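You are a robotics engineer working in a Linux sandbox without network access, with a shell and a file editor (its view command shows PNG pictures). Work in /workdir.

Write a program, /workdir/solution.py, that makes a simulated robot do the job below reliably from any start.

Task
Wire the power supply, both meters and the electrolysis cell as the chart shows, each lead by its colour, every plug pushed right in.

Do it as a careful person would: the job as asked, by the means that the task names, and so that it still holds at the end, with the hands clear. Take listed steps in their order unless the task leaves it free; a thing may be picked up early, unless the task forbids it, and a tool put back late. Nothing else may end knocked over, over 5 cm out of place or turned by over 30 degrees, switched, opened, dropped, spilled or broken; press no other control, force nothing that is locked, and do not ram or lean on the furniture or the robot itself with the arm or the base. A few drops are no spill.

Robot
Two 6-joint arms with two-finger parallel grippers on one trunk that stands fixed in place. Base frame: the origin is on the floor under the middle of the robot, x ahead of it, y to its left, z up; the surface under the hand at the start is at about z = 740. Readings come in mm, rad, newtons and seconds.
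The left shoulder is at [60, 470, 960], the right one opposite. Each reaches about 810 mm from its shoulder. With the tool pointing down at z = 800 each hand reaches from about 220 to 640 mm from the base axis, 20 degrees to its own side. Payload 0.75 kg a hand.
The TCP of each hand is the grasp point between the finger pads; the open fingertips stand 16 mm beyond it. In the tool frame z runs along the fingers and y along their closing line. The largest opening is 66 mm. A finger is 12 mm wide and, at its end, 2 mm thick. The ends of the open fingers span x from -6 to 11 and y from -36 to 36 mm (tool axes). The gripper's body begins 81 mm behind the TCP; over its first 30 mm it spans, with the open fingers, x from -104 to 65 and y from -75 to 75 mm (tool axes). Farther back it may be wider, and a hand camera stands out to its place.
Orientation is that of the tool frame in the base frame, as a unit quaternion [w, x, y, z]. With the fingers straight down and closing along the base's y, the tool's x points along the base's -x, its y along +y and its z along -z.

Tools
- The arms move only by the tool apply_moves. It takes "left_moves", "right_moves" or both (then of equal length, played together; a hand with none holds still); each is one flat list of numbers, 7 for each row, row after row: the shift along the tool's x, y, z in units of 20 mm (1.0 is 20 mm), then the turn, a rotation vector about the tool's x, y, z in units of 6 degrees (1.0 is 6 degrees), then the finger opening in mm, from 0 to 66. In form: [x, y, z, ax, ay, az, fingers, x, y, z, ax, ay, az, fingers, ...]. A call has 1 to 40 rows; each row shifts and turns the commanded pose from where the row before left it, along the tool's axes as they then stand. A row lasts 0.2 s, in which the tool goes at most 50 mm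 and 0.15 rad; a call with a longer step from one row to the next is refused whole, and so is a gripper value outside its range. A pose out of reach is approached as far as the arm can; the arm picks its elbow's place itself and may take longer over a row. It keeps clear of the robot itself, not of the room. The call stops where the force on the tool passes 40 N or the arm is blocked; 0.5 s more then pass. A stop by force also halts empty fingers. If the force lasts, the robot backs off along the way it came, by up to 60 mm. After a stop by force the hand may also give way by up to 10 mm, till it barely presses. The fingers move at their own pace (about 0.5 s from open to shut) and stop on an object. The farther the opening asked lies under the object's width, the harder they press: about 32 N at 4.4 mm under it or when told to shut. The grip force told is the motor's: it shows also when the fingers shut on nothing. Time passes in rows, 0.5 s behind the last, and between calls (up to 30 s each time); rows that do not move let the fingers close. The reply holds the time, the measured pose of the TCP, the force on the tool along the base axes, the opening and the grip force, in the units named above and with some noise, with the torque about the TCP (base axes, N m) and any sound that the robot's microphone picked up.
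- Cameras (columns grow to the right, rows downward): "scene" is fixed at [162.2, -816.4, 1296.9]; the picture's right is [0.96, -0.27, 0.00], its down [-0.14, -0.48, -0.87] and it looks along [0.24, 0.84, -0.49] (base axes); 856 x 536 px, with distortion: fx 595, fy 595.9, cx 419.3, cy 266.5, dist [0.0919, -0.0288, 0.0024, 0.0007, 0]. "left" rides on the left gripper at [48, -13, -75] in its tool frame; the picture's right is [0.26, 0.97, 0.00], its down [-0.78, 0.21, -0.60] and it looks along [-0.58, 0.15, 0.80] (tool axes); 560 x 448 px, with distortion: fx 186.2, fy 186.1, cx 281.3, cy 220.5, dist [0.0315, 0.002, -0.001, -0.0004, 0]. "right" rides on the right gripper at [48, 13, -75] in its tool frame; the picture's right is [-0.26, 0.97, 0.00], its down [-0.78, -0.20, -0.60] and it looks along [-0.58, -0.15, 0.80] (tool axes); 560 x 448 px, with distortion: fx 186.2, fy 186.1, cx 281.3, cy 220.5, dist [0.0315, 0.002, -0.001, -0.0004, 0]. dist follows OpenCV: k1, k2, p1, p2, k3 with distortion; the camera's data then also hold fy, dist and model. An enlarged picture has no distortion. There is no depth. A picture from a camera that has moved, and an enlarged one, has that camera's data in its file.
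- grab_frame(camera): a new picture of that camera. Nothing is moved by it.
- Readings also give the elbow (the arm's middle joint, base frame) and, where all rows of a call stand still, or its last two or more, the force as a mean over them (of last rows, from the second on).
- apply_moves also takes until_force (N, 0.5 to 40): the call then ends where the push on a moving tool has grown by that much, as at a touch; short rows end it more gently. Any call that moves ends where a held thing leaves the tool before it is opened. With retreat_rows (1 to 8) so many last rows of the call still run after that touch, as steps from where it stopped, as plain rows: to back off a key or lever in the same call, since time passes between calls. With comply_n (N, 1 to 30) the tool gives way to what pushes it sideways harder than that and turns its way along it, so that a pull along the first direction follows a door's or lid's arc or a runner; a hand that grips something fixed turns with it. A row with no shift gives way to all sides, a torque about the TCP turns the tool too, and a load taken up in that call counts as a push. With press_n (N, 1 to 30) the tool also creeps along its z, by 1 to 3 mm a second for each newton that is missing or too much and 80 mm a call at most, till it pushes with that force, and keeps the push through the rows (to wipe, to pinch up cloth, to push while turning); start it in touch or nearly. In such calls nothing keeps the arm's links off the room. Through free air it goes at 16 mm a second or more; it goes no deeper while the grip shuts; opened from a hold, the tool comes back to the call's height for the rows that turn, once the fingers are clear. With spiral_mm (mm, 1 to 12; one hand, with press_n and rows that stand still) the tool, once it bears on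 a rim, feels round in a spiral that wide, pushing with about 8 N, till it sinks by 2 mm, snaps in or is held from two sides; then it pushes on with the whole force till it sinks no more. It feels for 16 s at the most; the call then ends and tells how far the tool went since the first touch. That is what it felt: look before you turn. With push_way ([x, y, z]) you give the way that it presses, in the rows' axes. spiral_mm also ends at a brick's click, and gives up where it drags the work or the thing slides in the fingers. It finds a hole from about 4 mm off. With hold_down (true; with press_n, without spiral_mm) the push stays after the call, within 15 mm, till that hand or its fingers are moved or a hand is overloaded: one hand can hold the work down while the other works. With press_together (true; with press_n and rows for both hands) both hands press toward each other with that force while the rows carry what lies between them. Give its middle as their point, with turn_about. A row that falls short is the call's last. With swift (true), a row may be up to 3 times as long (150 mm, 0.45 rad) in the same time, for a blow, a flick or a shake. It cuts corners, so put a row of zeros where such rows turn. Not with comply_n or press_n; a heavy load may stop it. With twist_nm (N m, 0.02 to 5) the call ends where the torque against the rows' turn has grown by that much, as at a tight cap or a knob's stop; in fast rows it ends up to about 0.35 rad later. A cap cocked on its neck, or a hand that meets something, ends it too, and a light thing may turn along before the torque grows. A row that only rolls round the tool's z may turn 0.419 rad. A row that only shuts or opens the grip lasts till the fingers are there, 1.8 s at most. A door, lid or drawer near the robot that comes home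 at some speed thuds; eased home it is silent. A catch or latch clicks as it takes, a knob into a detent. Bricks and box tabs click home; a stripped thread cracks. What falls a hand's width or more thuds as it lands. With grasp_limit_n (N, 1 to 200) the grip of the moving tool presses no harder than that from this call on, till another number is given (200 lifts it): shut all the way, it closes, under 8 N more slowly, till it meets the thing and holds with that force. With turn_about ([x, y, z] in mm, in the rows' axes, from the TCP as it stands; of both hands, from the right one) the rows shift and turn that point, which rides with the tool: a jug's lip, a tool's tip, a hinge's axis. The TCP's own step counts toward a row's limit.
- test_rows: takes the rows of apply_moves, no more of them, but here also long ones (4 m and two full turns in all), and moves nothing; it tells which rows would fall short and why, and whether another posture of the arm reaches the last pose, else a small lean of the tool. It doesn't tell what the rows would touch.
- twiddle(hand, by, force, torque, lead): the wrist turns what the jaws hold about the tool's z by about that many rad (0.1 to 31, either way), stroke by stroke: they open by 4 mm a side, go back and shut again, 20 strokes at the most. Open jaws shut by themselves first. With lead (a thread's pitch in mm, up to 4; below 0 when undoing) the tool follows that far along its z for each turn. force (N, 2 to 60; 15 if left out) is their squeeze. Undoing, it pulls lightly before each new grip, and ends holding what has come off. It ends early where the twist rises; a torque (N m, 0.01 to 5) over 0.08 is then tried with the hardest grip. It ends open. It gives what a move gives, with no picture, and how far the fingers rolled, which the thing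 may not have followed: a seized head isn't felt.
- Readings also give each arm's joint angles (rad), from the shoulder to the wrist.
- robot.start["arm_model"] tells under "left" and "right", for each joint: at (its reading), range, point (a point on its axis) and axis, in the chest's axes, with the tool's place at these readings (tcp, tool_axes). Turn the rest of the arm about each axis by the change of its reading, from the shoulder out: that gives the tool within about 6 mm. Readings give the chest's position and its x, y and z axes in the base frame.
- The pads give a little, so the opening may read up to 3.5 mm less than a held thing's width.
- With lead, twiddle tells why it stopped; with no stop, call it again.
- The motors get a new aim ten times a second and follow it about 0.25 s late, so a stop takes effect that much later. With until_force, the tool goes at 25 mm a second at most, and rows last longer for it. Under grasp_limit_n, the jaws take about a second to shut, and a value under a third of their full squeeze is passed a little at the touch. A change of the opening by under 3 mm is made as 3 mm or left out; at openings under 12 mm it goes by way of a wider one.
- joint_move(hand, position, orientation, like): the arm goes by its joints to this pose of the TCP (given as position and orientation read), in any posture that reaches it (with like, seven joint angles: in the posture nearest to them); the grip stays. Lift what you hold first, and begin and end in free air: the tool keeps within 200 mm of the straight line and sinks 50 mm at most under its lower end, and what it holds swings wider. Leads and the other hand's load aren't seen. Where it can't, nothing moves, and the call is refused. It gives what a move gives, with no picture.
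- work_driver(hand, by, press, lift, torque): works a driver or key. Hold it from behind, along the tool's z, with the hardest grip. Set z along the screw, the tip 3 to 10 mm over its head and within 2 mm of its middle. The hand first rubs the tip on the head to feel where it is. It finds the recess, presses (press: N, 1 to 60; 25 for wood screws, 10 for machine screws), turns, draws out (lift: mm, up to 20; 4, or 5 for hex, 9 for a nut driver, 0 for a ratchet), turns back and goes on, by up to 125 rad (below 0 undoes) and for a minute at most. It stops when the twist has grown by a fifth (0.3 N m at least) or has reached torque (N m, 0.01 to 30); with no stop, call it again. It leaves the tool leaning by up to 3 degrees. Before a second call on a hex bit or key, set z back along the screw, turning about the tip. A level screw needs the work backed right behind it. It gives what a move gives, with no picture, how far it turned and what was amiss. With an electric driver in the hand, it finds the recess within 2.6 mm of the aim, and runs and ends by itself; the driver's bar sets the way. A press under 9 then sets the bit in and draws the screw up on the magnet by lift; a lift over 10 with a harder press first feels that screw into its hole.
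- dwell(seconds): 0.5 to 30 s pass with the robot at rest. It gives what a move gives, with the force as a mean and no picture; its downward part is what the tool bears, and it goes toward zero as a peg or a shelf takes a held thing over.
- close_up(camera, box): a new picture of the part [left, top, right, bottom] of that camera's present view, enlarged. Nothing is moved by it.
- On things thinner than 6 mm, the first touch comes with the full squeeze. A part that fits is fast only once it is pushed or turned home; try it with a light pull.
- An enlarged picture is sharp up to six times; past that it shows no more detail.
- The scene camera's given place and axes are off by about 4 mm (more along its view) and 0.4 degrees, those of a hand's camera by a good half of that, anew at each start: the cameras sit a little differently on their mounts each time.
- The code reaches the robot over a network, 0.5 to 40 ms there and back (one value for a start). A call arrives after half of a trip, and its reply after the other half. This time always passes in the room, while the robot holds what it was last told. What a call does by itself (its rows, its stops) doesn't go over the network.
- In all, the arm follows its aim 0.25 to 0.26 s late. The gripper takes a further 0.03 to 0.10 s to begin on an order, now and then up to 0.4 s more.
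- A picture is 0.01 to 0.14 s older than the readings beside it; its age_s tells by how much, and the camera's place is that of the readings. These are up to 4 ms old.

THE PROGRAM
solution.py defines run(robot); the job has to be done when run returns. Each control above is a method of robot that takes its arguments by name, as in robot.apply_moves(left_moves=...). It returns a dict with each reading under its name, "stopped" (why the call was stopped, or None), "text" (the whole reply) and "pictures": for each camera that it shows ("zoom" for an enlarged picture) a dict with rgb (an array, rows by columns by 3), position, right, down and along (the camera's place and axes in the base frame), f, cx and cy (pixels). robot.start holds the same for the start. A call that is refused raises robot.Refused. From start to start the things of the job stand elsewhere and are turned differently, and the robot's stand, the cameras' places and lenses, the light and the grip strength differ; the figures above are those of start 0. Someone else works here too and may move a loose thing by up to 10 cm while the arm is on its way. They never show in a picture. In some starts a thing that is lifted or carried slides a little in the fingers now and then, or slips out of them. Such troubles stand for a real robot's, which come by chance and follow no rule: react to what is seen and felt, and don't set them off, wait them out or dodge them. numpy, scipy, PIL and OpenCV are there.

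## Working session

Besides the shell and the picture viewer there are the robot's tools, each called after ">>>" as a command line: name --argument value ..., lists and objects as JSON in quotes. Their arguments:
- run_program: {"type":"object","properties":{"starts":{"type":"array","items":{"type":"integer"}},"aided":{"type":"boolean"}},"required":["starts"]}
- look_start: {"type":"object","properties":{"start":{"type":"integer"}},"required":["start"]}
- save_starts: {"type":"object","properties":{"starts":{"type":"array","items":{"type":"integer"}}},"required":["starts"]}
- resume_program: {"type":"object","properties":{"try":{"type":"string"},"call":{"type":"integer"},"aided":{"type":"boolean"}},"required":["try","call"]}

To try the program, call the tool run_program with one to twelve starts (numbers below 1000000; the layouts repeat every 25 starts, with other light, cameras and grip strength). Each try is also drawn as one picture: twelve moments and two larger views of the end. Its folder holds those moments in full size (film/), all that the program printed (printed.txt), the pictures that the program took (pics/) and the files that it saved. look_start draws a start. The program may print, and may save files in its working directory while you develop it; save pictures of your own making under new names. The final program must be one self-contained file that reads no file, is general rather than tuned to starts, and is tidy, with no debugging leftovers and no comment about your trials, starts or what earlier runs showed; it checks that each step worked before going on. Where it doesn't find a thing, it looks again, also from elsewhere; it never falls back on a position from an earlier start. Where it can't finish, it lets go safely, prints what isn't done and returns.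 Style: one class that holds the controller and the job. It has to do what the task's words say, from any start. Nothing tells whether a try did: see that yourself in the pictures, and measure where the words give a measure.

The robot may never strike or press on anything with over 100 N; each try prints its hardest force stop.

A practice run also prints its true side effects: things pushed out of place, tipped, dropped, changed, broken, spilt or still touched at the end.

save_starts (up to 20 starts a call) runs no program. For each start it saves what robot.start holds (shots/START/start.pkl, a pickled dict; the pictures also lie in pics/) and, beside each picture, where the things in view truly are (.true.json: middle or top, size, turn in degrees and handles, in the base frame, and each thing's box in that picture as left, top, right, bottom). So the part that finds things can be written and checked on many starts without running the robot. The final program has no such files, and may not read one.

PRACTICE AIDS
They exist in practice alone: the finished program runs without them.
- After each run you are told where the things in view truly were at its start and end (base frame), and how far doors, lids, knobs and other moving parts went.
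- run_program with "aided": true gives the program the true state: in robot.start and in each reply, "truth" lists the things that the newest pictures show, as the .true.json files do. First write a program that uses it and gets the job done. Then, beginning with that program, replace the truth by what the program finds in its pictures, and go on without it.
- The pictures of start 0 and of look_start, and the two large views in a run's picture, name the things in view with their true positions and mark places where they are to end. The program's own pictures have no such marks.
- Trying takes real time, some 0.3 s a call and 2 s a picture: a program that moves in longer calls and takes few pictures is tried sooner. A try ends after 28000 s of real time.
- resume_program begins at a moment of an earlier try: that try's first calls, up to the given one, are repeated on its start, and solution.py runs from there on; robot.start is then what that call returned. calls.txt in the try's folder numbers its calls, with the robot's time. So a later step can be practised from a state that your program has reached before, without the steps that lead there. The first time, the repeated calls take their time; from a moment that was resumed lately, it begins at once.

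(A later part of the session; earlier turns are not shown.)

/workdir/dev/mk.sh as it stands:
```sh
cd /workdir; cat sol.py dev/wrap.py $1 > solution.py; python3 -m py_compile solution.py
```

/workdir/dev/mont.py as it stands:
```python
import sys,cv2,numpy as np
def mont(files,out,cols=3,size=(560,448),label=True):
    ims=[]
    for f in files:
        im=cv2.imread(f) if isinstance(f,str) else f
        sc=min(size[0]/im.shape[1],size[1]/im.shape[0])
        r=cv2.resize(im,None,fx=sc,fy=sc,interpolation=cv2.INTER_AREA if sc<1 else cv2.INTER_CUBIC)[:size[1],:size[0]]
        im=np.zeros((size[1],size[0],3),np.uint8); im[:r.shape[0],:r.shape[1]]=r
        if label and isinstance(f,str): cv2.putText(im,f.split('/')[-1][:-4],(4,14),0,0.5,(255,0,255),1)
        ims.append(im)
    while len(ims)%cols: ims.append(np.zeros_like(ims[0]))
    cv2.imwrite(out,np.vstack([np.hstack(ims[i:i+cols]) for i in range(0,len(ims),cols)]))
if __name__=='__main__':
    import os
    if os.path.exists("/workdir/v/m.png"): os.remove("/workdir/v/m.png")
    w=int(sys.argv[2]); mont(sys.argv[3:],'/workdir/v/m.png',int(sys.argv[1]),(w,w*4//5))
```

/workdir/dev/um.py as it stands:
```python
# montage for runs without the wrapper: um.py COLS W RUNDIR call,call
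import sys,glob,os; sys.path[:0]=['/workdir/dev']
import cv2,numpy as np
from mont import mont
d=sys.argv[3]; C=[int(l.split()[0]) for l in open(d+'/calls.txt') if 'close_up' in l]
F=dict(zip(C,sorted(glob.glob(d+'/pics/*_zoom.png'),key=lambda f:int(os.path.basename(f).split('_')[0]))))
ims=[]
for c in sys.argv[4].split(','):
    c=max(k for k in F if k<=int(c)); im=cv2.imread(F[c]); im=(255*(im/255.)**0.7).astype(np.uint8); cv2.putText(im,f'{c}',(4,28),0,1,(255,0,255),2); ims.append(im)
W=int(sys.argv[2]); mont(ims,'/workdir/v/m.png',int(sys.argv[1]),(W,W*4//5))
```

View /workdir/runs/037_start518/film.png

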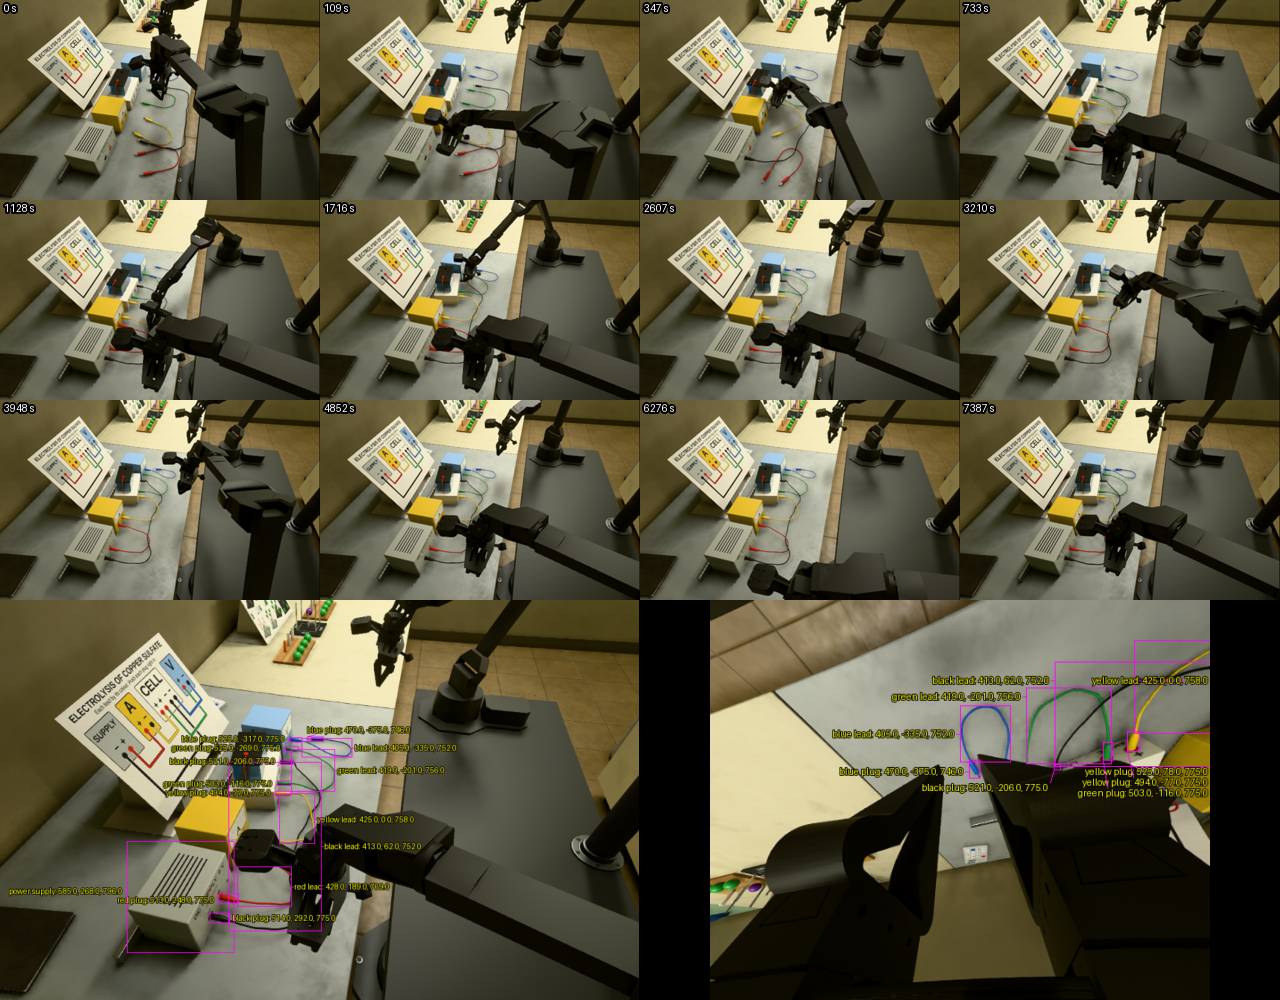

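```bash
cd /workdir; sh dev/mk.sh; sed -n 1,266p sol.py
```

```text
"""Wires the power supply, both meters and the electrolysis cell as the chart shows.

The hand cameras find the devices by the discs round their sockets, and the loose plugs by their
outlines. The same discs tell a Kalman filter how far each hand is from where it reads. Each plug
is picked up, measured in the fingers, led into its socket, pushed till it snaps home and looked at.

Lengths are in mm, forces in N and angles in rad unless they are named tilt, roll or degrees.
A pose is a pair (position, axes). A plug is a pair (middle, direction of its pin).
"""
from collections import Counter, namedtuple
from functools import lru_cache
from itertools import chain, islice, product
from types import SimpleNamespace as Record

import cv2
import numpy as np
from scipy.ndimage import distance_transform_edt, gaussian_filter1d, maximum_filter


def lattice(*sides):
    """All points that have one of the given values on each axis."""
    return np.array(list(product(*sides)), float)


UP = np.array([0.0, 0.0, 1.0])
TABLE = 740.0
WORKSPACE = (250, -570), (620, 580)          # corners of the table's part where plugs can lie

# Devices from left to right. Sockets: (offset to the left of the middle, is red).
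# Solids: (from, to behind the face, half width, height).
METER = dict(sockets=((24, True), (-24, False)), solids=((0, 120, 55, 122),))
DEVICES = {
    "supply": Record(sockets=((22, False), (-22, True)), solids=((0, 120, 80, 112),)),
    "ammeter": Record(**METER),
    "cell": Record(sockets=((66, True), (26, True), (-26, False), (-66, False)),
                   solids=((0, 120, 95, 70), (32, 120, 85, 148))),
    "voltmeter": Record(**METER),
}
# The chart: the two sockets of each lead, the left one first.
CHART = {
    "black": (("supply", 0), ("cell", 2)),
    "green": (("cell", 1), ("voltmeter", 0)),
    "blue": (("cell", 3), ("voltmeter", 1)),
    "yellow": (("ammeter", 1), ("cell", 0)),
    "red": (("supply", 1), ("ammeter", 0)),
}
COLOURS = {socket: colour for colour, sockets in CHART.items() for socket in sockets}
CORD_LENGTHS = {"black": 710, "green": 305, "blue": 305, "yellow": 305, "red": 305}
VIVID = {"green": 0.35, "blue": 0.35, "red": 0.7, "yellow": 1.4}   # beyond any light's tint
SOCKET_Z = TABLE + 35
PIVOT = 115.0                                # a pushed device turns about a point so far behind
DISC = 9.5                                   # radius of the coloured disc round a socket

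PLUG_RINGS = ((-27, 3.5), (-17, 6), (11, 6))  # the body: (place along the plug, radius)
PLUG_SURFACE = np.array([(place, radius * np.cos(angle), radius * np.sin(angle))
                         for place, radius in PLUG_RINGS for angle in np.arange(32) * np.pi / 16])
PLUG_BODY = lattice(range(-14, 9, 2), (-3, 0, 3), [0])[None]
PLUG_Z = TABLE + 6
LIES = ((0, 0), (0, -8), (0.23, 0), (0.42, 5))  # how a loose plug may seem to dip and to be raised
TIP, PIN = 27.0, 16.0                        # place of the pin's tip, length of the pin
HANDLE = -8.0                                # where the fingers take a plug
NEARER = 0.02                                # a held plug is about that much nearer than it looks
SURE = 0.3                                   # quality of a sighting that leaves no doubt
# Where the pin is aimed, try by try: to the arm's own side of the hole and above it. A hand that is
# held up slips inward and down.
AIMS = ((0.3, 1.0), (0.3, 0.8), (0.3, 2.2), (1.6, 1.0), (0.3, -0.3), (-0.9, 1.0))
# Where the pin's tip is held, one place after another, for the camera to see the socket past it.
OUTLOOKS = ((-26, -3, 0), (-30, 4, -5), (-30, -10, -5))

# The fingers lean ahead by tilt, are turned to the plug by turn and lean sideways by roll degrees,
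# and they take it forward mm nearer to its pin than usual.
Grasp = namedtuple("Grasp", "tilt turn roll forward", defaults=(0, 0, 0))
TILTS = (15, 20, 25, 30, 38)

PAD = np.array([2.5, 0.0, 12.5])             # the point between the pads that holds a plug
# The hand, its camera and the wrist, as ranges along the tool's axes.
HAND_BOXES = (((-125, -65), (-27, 27), (-128, -83)), ((-40, 22), (-77, 77), (-100, -80)),
              ((-22, 22), (-77, 77), (-80, -68)), ((38, 66), (-28, 28), (-92, -68)),
              ((-24, 28), (-32, 32), (-60, -48)), ((-3, 9), (-14, 14), (0, 16)),
              ((-35, 35), (-35, 35), (-210, -128)))
HAND_POINTS = np.vstack([lattice(*(np.linspace(*side, 3) for side in box)) for box in HAND_BOXES])
FINGER_POINTS = lattice((-2, 7), (-13, 13), range(-50, 17, 6))
JOINTS = [0, 1, 3, 4, 5, 6]                               # the readings that belong to a joint
STIFFNESS = np.array([70, 200, 280, 50, 200, 20]) * 1e3   # N mm per rad
SLACK = np.array([3, 12, 5, 3, 4, 2]) * 1e-3              # how far friction makes a joint trail
SAG = np.array([0, 6, 0, 0, 0, 0]) * 1e-3                 # how far the arm's weight bends it
# What a hand may be off by: three shifts, six joint angles and the size its camera sees discs in.
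HAND_DOUBT = np.r_[4, 4, 4, np.radians([2, 1, 1, 3, 2, 2.5]), 0.01]
HAND_DRIFT = np.r_[1.5, 1.5, 1.5, np.radians([0.3] * 6), 0.003]   # its change over 200 mm
FIRM = 31.0                                  # the hardest push that a plug gets
TOUCH = 9.0                                  # so much more force than before is a firm touch
SHUT, AJAR, NARROW, OPEN, WIDE = 0.0, 4.0, 18.0, 24.0, 66.0       # openings of the fingers


class Trouble(Exception):
    """A step did not work."""


# -------------------------------------------------------------------- geometry

def unit(vector):
    return vector / np.linalg.norm(vector, axis=-1, keepdims=True)


def rotation(vector):
    return cv2.Rodrigues(np.asarray(vector, float))[0]


def turn_of(matrix):
    """The rotation vector of a rotation."""
    return cv2.Rodrigues(matrix)[0].ravel()


def level(heading):
    """The level direction that is turned so far to the left from straight ahead."""
    return np.array([np.cos(heading), np.sin(heading), 0.0])


def heading_of(direction):
    return np.arctan2(direction[1], direction[0])


def axes_along(direction):
    """Rows: the direction, its left and its top."""
    left = unit(np.cross(UP, direction))
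    return np.array([direction, left, np.cross(direction, left)])


def hand_axes(tilt, heading=0.0):
    """The fingers point down and lean toward the heading by tilt degrees."""
    return rotation(UP * heading) @ rotation([0, np.pi - np.radians(tilt), 0])


def poses_between(start, end, step, angle):
    """The poses on a straight way, at most a step and an angle apart, without the start."""
    turn = turn_of(start[1].T @ end[1])
    count = int(max(np.linalg.norm(end[0] - start[0]) / step, np.linalg.norm(turn) / angle)) + 1
    return [(start[0] + (end[0] - start[0]) * part, start[1] @ rotation(turn * part))
            for part in np.arange(1, count + 1) / count]


def forward(arm, joints):
    """The tool's position, axes and Jacobian at these joint readings."""
    turn, shift, axes, points = np.eye(3), np.zeros(3), [], []
    for axis, point, angle in zip(arm.axes, arm.points, joints - arm.home):
        axes.append(turn @ axis)
        points.append(turn @ point + shift)
        joint = rotation(axis * angle)
        shift, turn = shift + turn @ (point - joint @ point), turn @ joint
    tcp, axes = turn @ arm.tool[0] + shift, np.array(axes)
    return tcp, turn @ arm.tool[1], np.vstack([np.cross(axes, tcp - np.array(points)).T, axes.T])


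def corrected(position, axes, jacobian, error):
    """Where a tool truly is that reads so."""
    return position + error[:3], rotation(jacobian[3:] @ error[3:9]) @ axes


def inverse(arm, pose, joints, error=np.zeros(9)):
    """The joint readings near the given ones that bring the tool to the pose, or None."""
    for _ in range(40):
        state = forward(arm, joints)
        position, axes = corrected(*state, error)
        miss = np.r_[pose[0] - position, turn_of(pose[1] @ axes.T)]
        if np.linalg.norm(miss[:3]) + 200 * np.linalg.norm(miss[3:]) < 0.02:
            return joints
        step = np.linalg.lstsq(state[2], miss, rcond=None)[0]
        joints = joints + step / max(1.0, np.abs(step).max() / 0.3)
    return None


def room(arm, joints):
    """How far the joint nearest to its end still is from it."""
    return np.minimum(joints - arm.limits[:, 0], arm.limits[:, 1] - joints).min()


# -------------------------------------------------------------------- sockets in pictures

def project(view, points):
    local = (points - view.position) @ view.axes
    return view.focus * local[..., :2] / np.maximum(local[..., 2:], 1e-3) + view.centre


def sample(image, pixels):
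    """The image's values at a grid of pixels; NaN outside it."""
    pixels = np.clip(pixels, -9, 9999).astype(np.float32)
    return cv2.remap(image, pixels[..., 0], pixels[..., 1], cv2.INTER_LINEAR,
                     borderMode=cv2.BORDER_CONSTANT, borderValue=(np.nan,) * 3)


def unclipped(rgb):
    """The picture with their hue given back to red things that overexposure turns orange."""
    red, green, blue = np.moveaxis(np.log(rgb + 10), -1, 0)
    excess = np.minimum(6 * (red - green) - 1.3 * (green - blue), 0.8 * (green - blue) - 0.15)
    clipped = np.clip((rgb[..., 0] - 240) / 12, 0, 1)
    green = np.exp(green - clipped * np.maximum(excess, 0)) - 10
    return np.dstack([rgb[..., 0], green, rgb[..., 2]])


def likeness(image, colour):
    """How much each pixel has of a lead's colour."""
    red, green, blue = np.moveaxis(image, -1, 0)
    return {"red": lambda: red - np.maximum(green, blue),
            "green": lambda: green - np.maximum(red, blue),
            "blue": lambda: blue - np.maximum(red, green),
            "yellow": lambda: np.minimum(red, green) - blue - np.abs(red - green),
            "black": lambda: -image.mean(-1)}[colour]()


def slopes(profiles):
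    return np.nan_to_num(gaussian_filter1d(profiles, 1.5, order=1, axis=1, mode="nearest"))


def peaks(responses, places, favour=1.0):
    """Where each row of responses has its best peak, between the samples, and how high it is."""
    rows = np.arange(len(responses))
    tops = responses * favour * (responses == maximum_filter(responses, (1, 3)))
    best = np.clip(tops.argmax(1), 1, len(places) - 2)
    before, top, after = (responses[rows, best + step] for step in (-1, 0, 1))
    between = 0.5 * (before - after) / np.minimum(before - 2 * top + after, -1e-9)
    return places[best] + np.clip(between, -1, 1) * (places[1] - places[0]), top


def fit_disc(view, centre, side, radius, share):
    """Fits a circle to the rim of a socket's disc, of which that share has to show."""
    angles = np.arange(72) * np.pi / 36
    spokes = np.outer(np.cos(angles), side) + np.outer(np.sin(angles), UP)
    terms = np.c_[np.ones(72), np.cos(angles), np.sin(angles),
                  np.cos(2 * angles), np.sin(2 * angles)]
    restraint, given = np.diag(np.array([30, 0, 0, 20, 20]) * (1 - share) ** 3 + 0.05), radius
    green = np.ascontiguousarray(view.rgb[..., 1])
    for reach in (0.25, 0.18, 0.12):
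        parts = np.linspace(-0.2, 0.2, 31)
        radii = radius * (1 + parts)
        profiles = sample(green, project(view, centre + spokes[:, None] * radii[:, None]))
        rises = slopes(profiles / (profiles.mean(1, keepdims=True) + 10))
        rim, rise = peaks(rises, radii, np.exp(-(parts / reach) ** 2))
        seen = np.clip(rise / (0.3 * np.percentile(rise, 85) + 1e-6), 0, 1) ** 2
        misses = rim - radius
        for scale in (1.0, 0.5, 0.3, 0.15, 0.15):
            weights = seen / (1 + (misses / scale) ** 2)
            pull = terms.T * weights @ (rim - radius) + restraint[0] * (given - radius)
            change = np.linalg.solve(terms.T * weights @ terms + restraint, pull)
            misses = rim - radius - terms @ change
        centre, radius = centre + change[1] * side + change[2] * UP, radius + change[0]
    on_rim = (np.abs(misses) < 0.3) & (seen > 0.5)
    if on_rim.mean() < share:
        return None
    inside = project(view, centre + spokes[on_rim, None] * 0.8 * radius)
    red, green, _ = sample(view.log, inside)[:, 0].T
    return Record(place=view.position + (centre - view.position) * DISC / radius, centre=centre,
                  redness=red - green, share=on_rim.mean(), view=view)


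def suits(disc, red):
    """Whether a disc can be a red socket's, or a black one's, which may mirror something red."""
    return np.nanmedian(disc.redness) > 0.4 if red else np.nanpercentile(disc.redness, 25) < 0.55


def find_discs(view, origin, side, span, radii, share):
    """The sockets' discs on an upright plane, within span (sideways, upward) of its origin."""
    step = 0.8
    across, upward = (np.arange(-half - 15, half + 15, step) for half in span)
    points = origin + across[None, :, None] * side + upward[:, None, None] * UP
    plane = sample(np.ascontiguousarray(view.log[..., 1]), project(view, points))
```

>>> run_program --starts '[518]' --aided true

```text
start 518: the program ran to its end; ended at 865 s after 687 calls; force stops 0; side effects: none; picture: runs/038_start518/film.png
truly, at the start (base frame, mm): red lead middle [292.0, 220.0, 744.0]; red plug middle [353.0, 304.0, 746.0], turned -64.0 degrees; red plug middle [402.0, 228.0, 746.0], turned -62.0 degrees; yellow lead middle [340.0, 115.0, 743.0]; yellow plug middle [446.0, 138.0, 746.0], turned -105.0 degrees; yellow plug middle [420.0, 42.0, 746.0], turned -105.0 degrees; black lead middle [275.0, -23.0, 742.0]; black plug middle [410.0, 170.0, 746.0], turned -93.0 degrees; black plug middle [432.0, -216.0, 746.0], turned -89.0 degrees; green lead middle [364.0, -113.0, 743.0]; green plug middle [467.0, -62.0, 746.0], turned -92.0 degrees; green plug middle [463.0, -172.0, 746.0], turned -92.0 degrees; blue lead middle [386.0, -335.0, 743.0]; blue plug middle [488.0, -297.0, 746.0], turned -97.0 degrees; blue plug middle [475.0, -397.0, 746.0], turned -97.0 degrees; electrolysis cell middle [589.0, -94.0, 814.0], turned -86.0 degrees
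truly, at the end (base frame, mm): red lead middle [426.0, 182.0, 764.0]; red plug middle [525.0, 123.0, 775.0], turned -90.0 degrees; red plug middle [513.0, 247.0, 775.0], turned 89.0 degrees; yellow lead middle [431.0, 25.0, 759.0]; yellow plug middle [525.0, 75.0, 775.0], turned -90.0 degrees; yellow plug middle [525.0, -25.0, 775.0], turned -90.0 degrees; black lead middle [392.0, 75.0, 751.0]; black plug middle [514.0, 291.0, 775.0], turned -91.0 degrees; black plug middle [525.0, -117.0, 775.0], turned -90.0 degrees; green lead middle [437.0, -166.0, 757.0]; green plug middle [525.0, -65.0, 775.0], turned -90.0 degrees; green plug middle [525.0, -270.0, 775.0], turned -90.0 degrees; blue lead middle [435.0, -237.0, 758.0]; blue plug middle [525.0, -157.0, 775.0], turned -90.0 degrees; blue plug middle [525.0, -318.0, 775.0], turned -90.0 degrees; power supply middle [584.0, 268.0, 796.0], turned -91.0 degrees
A step failed: the blue plug can't be taken as planned.
```

```bash
cd /workdir; cp sol.py solution.py; sed -n 266,330p sol.py; sed -n 798,944p sol.py; awk '$2>150 && $2<480 && /close_up/ {printf "%s(%d) ", $1,$2}' runs/037_start518/calls.txt
```

```text
    def shifted(offset):
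        move = np.float32([[1, 0, -offset[0] / step], [0, 1, -offset[1] / step]])
        return cv2.warpAffine(plane, move, plane.shape[::-1], borderValue=np.nan)

    spokes = [level(angle)[:2] for angle in np.arange(16) * np.pi / 8]
    scores = []
    for radius in radii:
        rises = [shifted(1.12 * radius * spoke) - shifted(0.86 * radius * spoke)
                 for spoke in spokes]
        rises = np.sort(np.tanh(np.nan_to_num(rises) / 0.5), 0)[::-1]
        scores.append(rises[int(share * 10):max(10, int(share * 16) + 2)].mean(0))
    score = np.max(scores, 0)
    score[np.abs(upward) > span[1]] = score[:, np.abs(across) > span[0]] = 0
    found = []
    tops = zip(*np.nonzero((score > 0.2) & (score == maximum_filter(score, 9))))
    for top in sorted(tops, key=lambda top: -score[top])[:16]:
        radius = radii[np.argmax([layer[top] for layer in scores])]
        disc = fit_disc(view, points[top], side, radius, share)
        if disc and all(np.linalg.norm(disc.centre - other.centre) > DISC for other in found):
            found.append(disc)
    return found


def name_discs(discs, cell):
    """Tells the devices by their sockets' colours, and the meters by their side of the cell."""
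    groups, named = [], {}
    for disc in sorted(discs, key=lambda disc: -disc.centre[1]):
        if groups and np.linalg.norm(disc.place - groups[-1][-1].place) < 68:
            groups[-1].append(disc)
        else:
            groups.append([disc])
    for name, group in product(("cell", "supply", "ammeter", "voltmeter"), groups):
        offsets, reds = zip(*DEVICES[name].sockets)
        width = np.linalg.norm(group[0].place - group[-1].place) / (offsets[0] - offsets[-1])
        y = np.mean([disc.place[1] for disc in group])
        stands = {"ammeter": 120 < y - cell < 280, "voltmeter": 120 < cell - y < 280,
                  "supply": not y - cell < 200, "cell": True}[name]
        alike = len(group) == len(reds) and all(map(suits, group, reds))
        if stands and alike and 0.7 < width < 1.3:
            named.update({(name, index): disc for index, disc in enumerate(group)})
            cell = y if name == "cell" else cell
    return named


# -------------------------------------------------------------------- plugs in pictures

def outline(view, plug, count, visible=None):
    """Points on a plug's outline (in its own axes), and the outward normals in the picture."""
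    pixels = project(view, plug[0] + PLUG_SURFACE @ axes_along(plug[1]))
    hull = cv2.convexHull(pixels.astype(np.float32), returnPoints=False)[:, 0]
    hull = np.r_[hull, hull[0]]
    sides = np.diff(pixels[hull], axis=0)
    run = np.r_[0, np.cumsum(np.linalg.norm(sides, axis=1))]
    marks = (np.arange(count) + 0.5) * run[-1] / count
    points = np.array([np.interp(marks, run, column) for column in PLUG_SURFACE[hull].T]).T
    normals = unit(sides[np.searchsorted(run, marks) - 1])[:, ::-1] * [1, -1]
    keep = visible(points) if visible else slice(None)
    return points[keep], normals[keep]


def varied(plug, change):
    """The plug shifted along its own three axes and turned to the left and upward."""
    axes = axes_along(plug[1])
    return plug[0] + change[:3] @ axes, unit(np.r_[1, change[3:]] @ axes)
    # ---------------------------------------------------------------- devices

    def face(self, name, state=None):
        """The foot of a device's face, and its axes: inward, left, up."""
        x, y, heading = (self.state if state is None else state)[self.slots[name]]
        return np.array([x, y, TABLE]), axes_along(level(heading))

    def socket(self, socket, state=None):
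        """A socket's mouth, and the direction into it."""
        origin, axes = self.face(socket[0], state)
        offset = DEVICES[socket[0]].sockets[socket[1]][0]
        return origin + offset * axes[1] + (SOCKET_Z - TABLE) * UP, axes[0]

    def plug_at(self, socket, depth):
        """A plug on a socket's axis with its pin that deep in."""
        mouth, inward = self.socket(socket)
        return mouth + (depth - TIP) * inward, inward

    def loosen(self, name, *spread):
        """Allows for a device having moved by about so much in x, y and heading."""
        slot = self.slots[name]
        self.doubt[slot, slot] += np.diag(np.square(spread))

    def absorb(self, arm, discs):
        """Updates the devices' places and the hand's error by the discs seen from this pose."""
        fading = np.ones(len(self.state))
        fading[arm.slot] = np.exp(-(arm.travelled + 15) / 400 * (HAND_DRIFT / HAND_DOUBT) ** 2)
        arm.travelled = 0.0
        self.doubt *= np.outer(fading, fading)
        self.doubt[arm.slot, arm.slot] += np.diag((1 - fading[arm.slot] ** 2) * HAND_DOUBT ** 2)
        reading, sights = forward(arm, arm.joints), []
        for socket, disc in discs.items():
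            sight = (disc.place - disc.view.position) @ disc.view.axes
            distance, ray = np.linalg.norm(sight), unit(sight)
            spread = np.array([0.009 / disc.share, 0.0012, 0.0012]) * distance
            across = unit(np.cross(ray, [0, 1, 0]))
            sights.append((socket, disc.view.mount, sight,
                           np.array([ray, across, np.cross(ray, across)]) / spread[:, None]))

        def misses(state):
            position, axes = corrected(*reading, state[arm.slot])
            blur = state[arm.slot][-1] / 200
            return np.concatenate([
                weight @ (((self.socket(socket, state)[0] - position) @ axes - mount.position)
                          @ mount.axes - sight * (1 - blur * np.linalg.norm(sight)))
                for socket, mount, sight, weight in sights])

        state = self.state
        for round_ in range(5):
            miss = misses(state)
            steps = np.eye(len(state)) * 1e-5
            slope = np.array([misses(state + step) - miss for step in steps]).T / 1e-5
            noise = np.diag(1 + (miss / 3) ** 2 * (round_ > 1))
            gain = self.doubt @ slope.T @ np.linalg.inv(slope @ self.doubt @ slope.T + noise)
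            state = self.state + gain @ (slope @ (state - self.state) - miss)
        self.state = state
        self.doubt -= gain @ slope @ self.doubt
        self.doubt = (self.doubt + self.doubt.T) / 2

    def survey_from(self, arm, y, heading, depth):
        """Looks along the row of devices from one place. Gives the names of those seen."""
        self.travel(arm, (np.array([depth - 205, y, TABLE + 185]), hand_axes(38, heading)))
        width, height = arm.camera.size
        discs = []
        for left in (0, width / 4, width / 2):
            view = self.photo(arm, [left, 0, left + width / 2, height / 2 + 20])
            origin = np.array([depth, y, SOCKET_Z])
            for disc in find_discs(view, origin, np.array([0, 1.0, 0]), (380, 60),
                                   (7.5, 8.4, 9.5, 10.7, 12), 0.6 if self.plugged else 0.8):
                if all(np.linalg.norm(disc.centre - other.centre) > DISC for other in discs):
                    discs.append(disc)
        named = name_discs(discs, self.face("cell")[0][1] if "cell" in self.located else np.nan)
        for name in {name for name, _ in named}:
            middle = np.mean([disc.place for socket, disc in named.items() if socket[0] == name], 0)
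            slot = self.slots[name]
            if name not in self.located or np.linalg.norm(middle[:2] - self.state[slot][:2]) > 25:
                self.state[slot] = middle[0], middle[1], 0
                self.doubt[slot] = self.doubt[:, slot] = 0
                self.loosen(name, 100, 100, 0.15)
                self.located.add(name)
        if named:
            self.absorb(arm, named)
        return {name for name, _ in named}

    def front(self):
        """How far ahead the row of devices stands."""
        return np.median([self.face(name)[0][0] for name in self.located] or [520])

    def survey(self):
        """Finds the devices, and with them what each hand's readings are off by."""
        for arm in self.arms:
            for y, heading in ((10, -0.1), (120, -0.25), (230, 0.25)):
                self.survey_from(arm, y * arm.side, heading * arm.side, self.front())
        for name, y in (("cell", -70), ("supply", 300), ("ammeter", 110), ("voltmeter", -270)):
            if name not in self.located:
                self.locate(name, y)

    def locate(self, name, near):
        """Looks for a device from one place after another."""
        for back, aside in product((0, 50, -40), (0, 80, -80, 160, -160)):
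            y = np.clip(near + aside, -420, 420)
            arm = self.arms[int(y < 0)]
            if name in self.survey_from(arm, y, -0.2 * arm.side, self.front() - back):
                return
        raise Trouble(f"the {name} isn't to be seen")

    def sight_sockets(self, arm, sockets, reach, least=1):
        """Looks for sockets of a device near their places. Gives their discs, if enough show."""
        view = self.look_at(arm, [self.socket(socket)[0] for socket in sockets], reach + 14)
        side, seen = self.face(sockets[0][0])[1][1], {}
        radii = (8.8, DISC, 10.2) if reach > 10 else (DISC,)
        for socket in sockets:
            mouth = self.socket(socket)[0]
            red, best = DEVICES[socket[0]].sockets[socket[1]][1], 0.0
            for disc in find_discs(view, mouth, side, (reach, reach), radii, 0.34):
                merit = disc.share - 0.2 * abs((disc.centre - mouth) @ side) / max(reach, 10)
                if (merit > max(best, 0.3) and (reach <= 10 or suits(disc, red))
                        and np.linalg.norm(disc.place - disc.centre) < 1.3 * reach + 5):
                    seen[socket], best = disc, merit
        if len(seen) < least:
            return {}
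        self.absorb(arm, seen)
        return seen

    def sight_device(self, arm, socket):
        """Looks from above at a socket and its neighbours, to learn how their device stands."""
        name, index = socket
        sockets = sorted(other for other in COLOURS
                         if other[0] == name and abs(other[1] - index) < 2)
        target = [48, 0, -75] + 205 * unit(np.array([-0.3, 0, 1]))   # in the camera's clear view
        for attempt in range(3):
            mouth, inward = self.socket(socket)
            middle = (mouth + self.socket((name, index ^ 1))[0]) / 2
            poses = []
            for tilt, turn in product((30, 22), (0, -0.35, -0.7)):
                axes = hand_axes(tilt, heading_of(inward) + turn * arm.side)
                poses.append((middle - axes @ target, axes))
            self.travel(arm, min(poses, key=lambda pose: min(self.strain(arm, pose), 9) // 0.5))
            discs = self.sight_sockets(arm, sockets, 17, least=2)
            if discs:
                return discs
            self.loosen(name, 30, 30, 0.15)
            self.locate(name, mouth[1] + 40 * attempt * arm.side)
        raise Trouble(f"the sockets of the {name} aren't to be seen")

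    # ---------------------------------------------------------------- loose plugs

101(154) 111(170) 112(170) 115(176) 117(180) 119(185) 121(187) 137(206) 140(211) 142(214) 143(214) 148(217) 156(222) 161(228) 171(243) 172(243) 174(247) 177(255) 179(261) 182(269) 183(270) 184(272) 187(280) 188(281) 189(283) 191(287) 193(290) 208(309) 211(314) 213(316) 214(316) 219(320) 227(325) 233(332) 246(352) 247(352) 249(356) 251(361) 253(364) 269(384) 272(389) 274(392) 275(392) 280(395) 289(401) 294(407) 311(433) 312(433) 314(437) 316(442) 318(446) 334(465) 337(471) 339(473) 340(473) 346(477) 
```

```bash
cd /workdir; python3 dev/um.py 5 300 runs/037_start518 3,4,5,101,111,112,115,117,119,121,137,140,142,143,148,156,161,171,172,174,177,179,182,183,184,187,188,189,191,193
```

```text
(no output)
```

View /workdir/v/m.png

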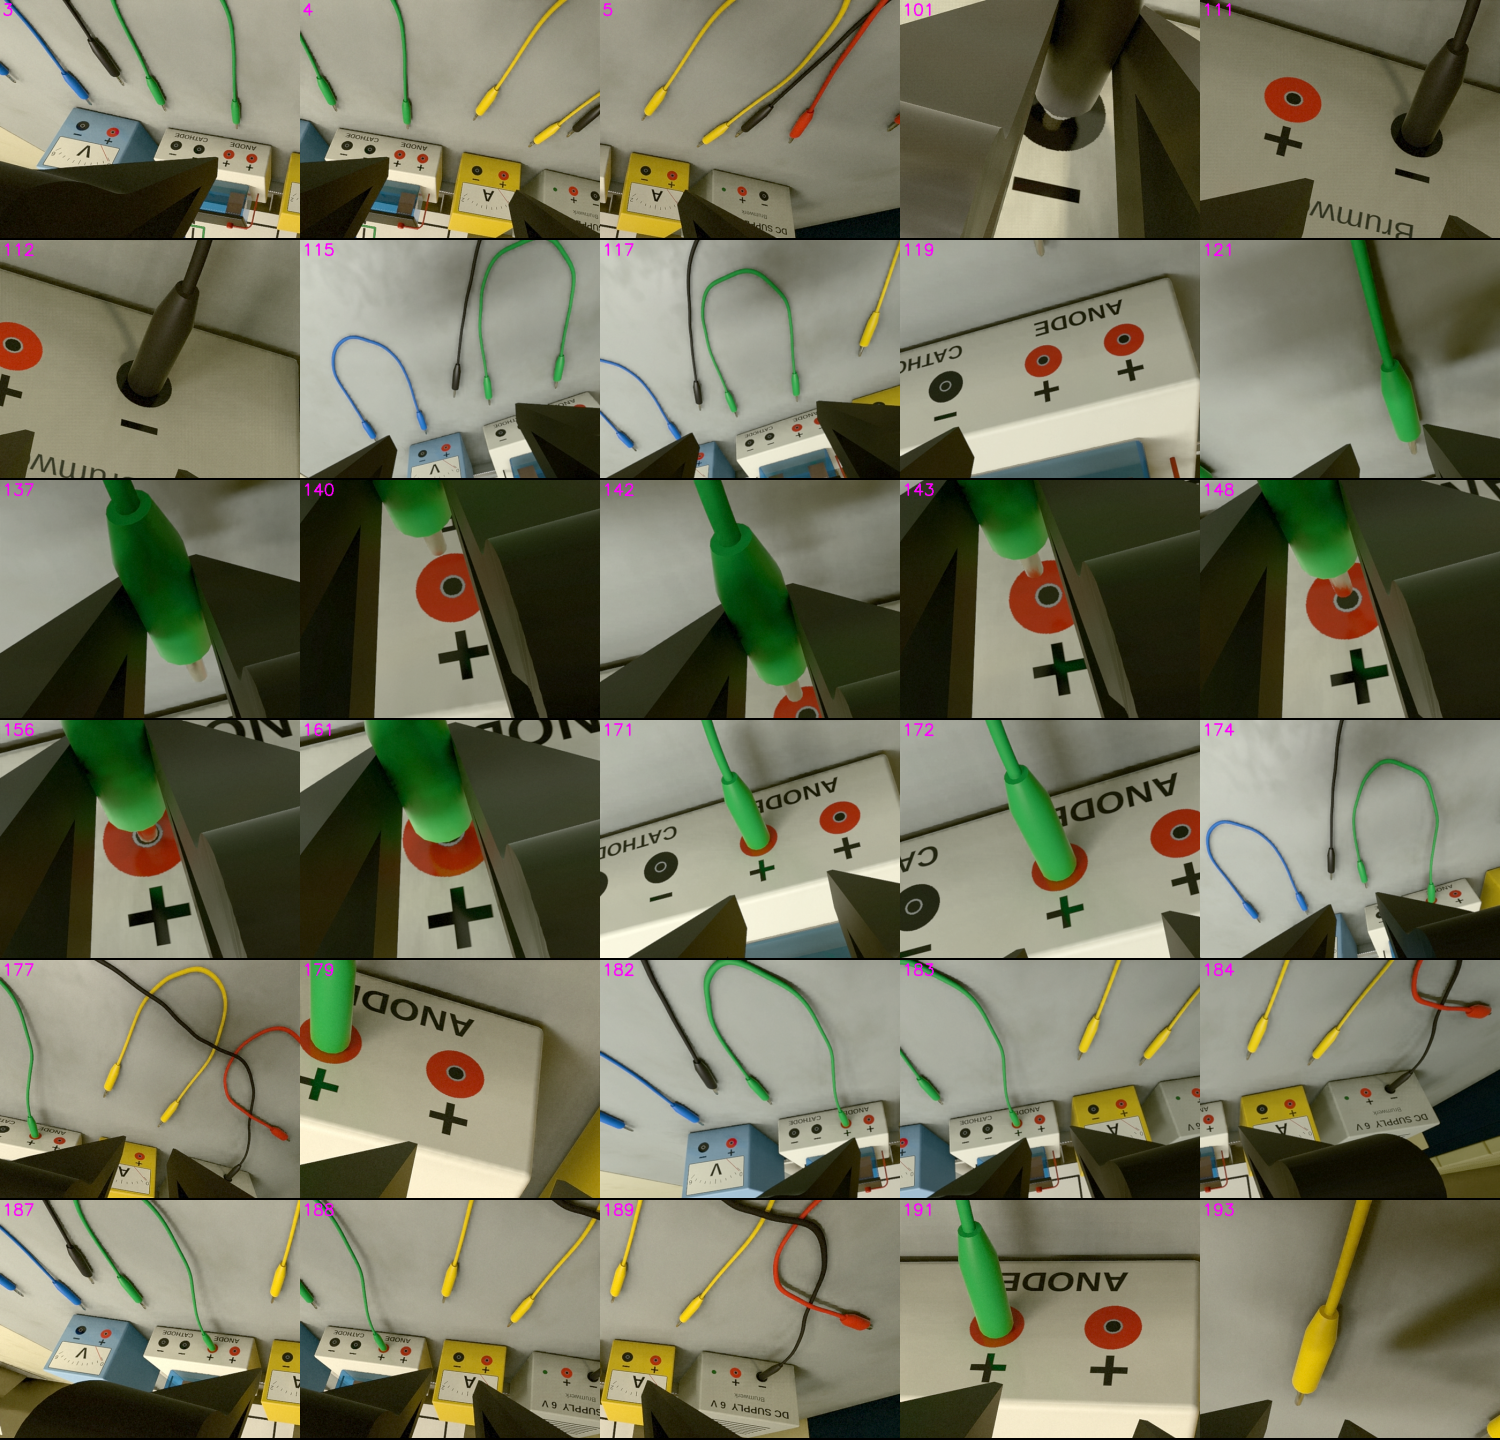

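```bash
cd /workdir; awk '$2>480 && $2<1000 && /close_up/ {printf "%s(%d) ", $1,$2}' runs/037_start518/calls.txt
```

```text
354(483) 359(488) 368(502) 369(502) 371(506) 373(511) 375(515) 390(533) 393(540) 395(542) 396(542) 401(545) 410(552) 415(557) 423(570) 424(570) 427(576) 429(581) 431(584) 433(588) 448(606) 451(612) 453(614) 454(614) 459(617) 466(622) 472(630) 483(647) 485(650) 486(651) 487(652) 489(657) 490(657) 492(660) 493(660) 495(663) 497(667) 500(676) 503(684) 506(692) 509(699) 512(705) 514(710) 517(717) 520(727) 523(735) 526(743) 529(751) 531(757) 533(760) 548(778) 551(783) 553(786) 554(786) 559(789) 567(794) 573(801) 580(812) 581(812) 584(818) 586(822) 588(826) 590(832) 592(838) 595(846) 597(850) 599(855) 602(861) 604(868) 606(873) 608(877) 610(880) 612(884) 614(888) 616(892) 618(898) 620(904) 623(913) 625(918) 627(922) 630(928) 632(937) 634(943) 636(946) 638(951) 640(955) 642(959) 644(964) 646(969) 648(975) 651(984) 653(989) 655(994) 
```

```bash
cd /workdir; python3 dev/um.py 6 250 runs/037_start518 368,371,373,375,393,410,423,424,427,429,431,433,448,451,453,454,459,466,472,483,485,486,487,489,490,492,493,495,497,500
```

```text
(no output)
```

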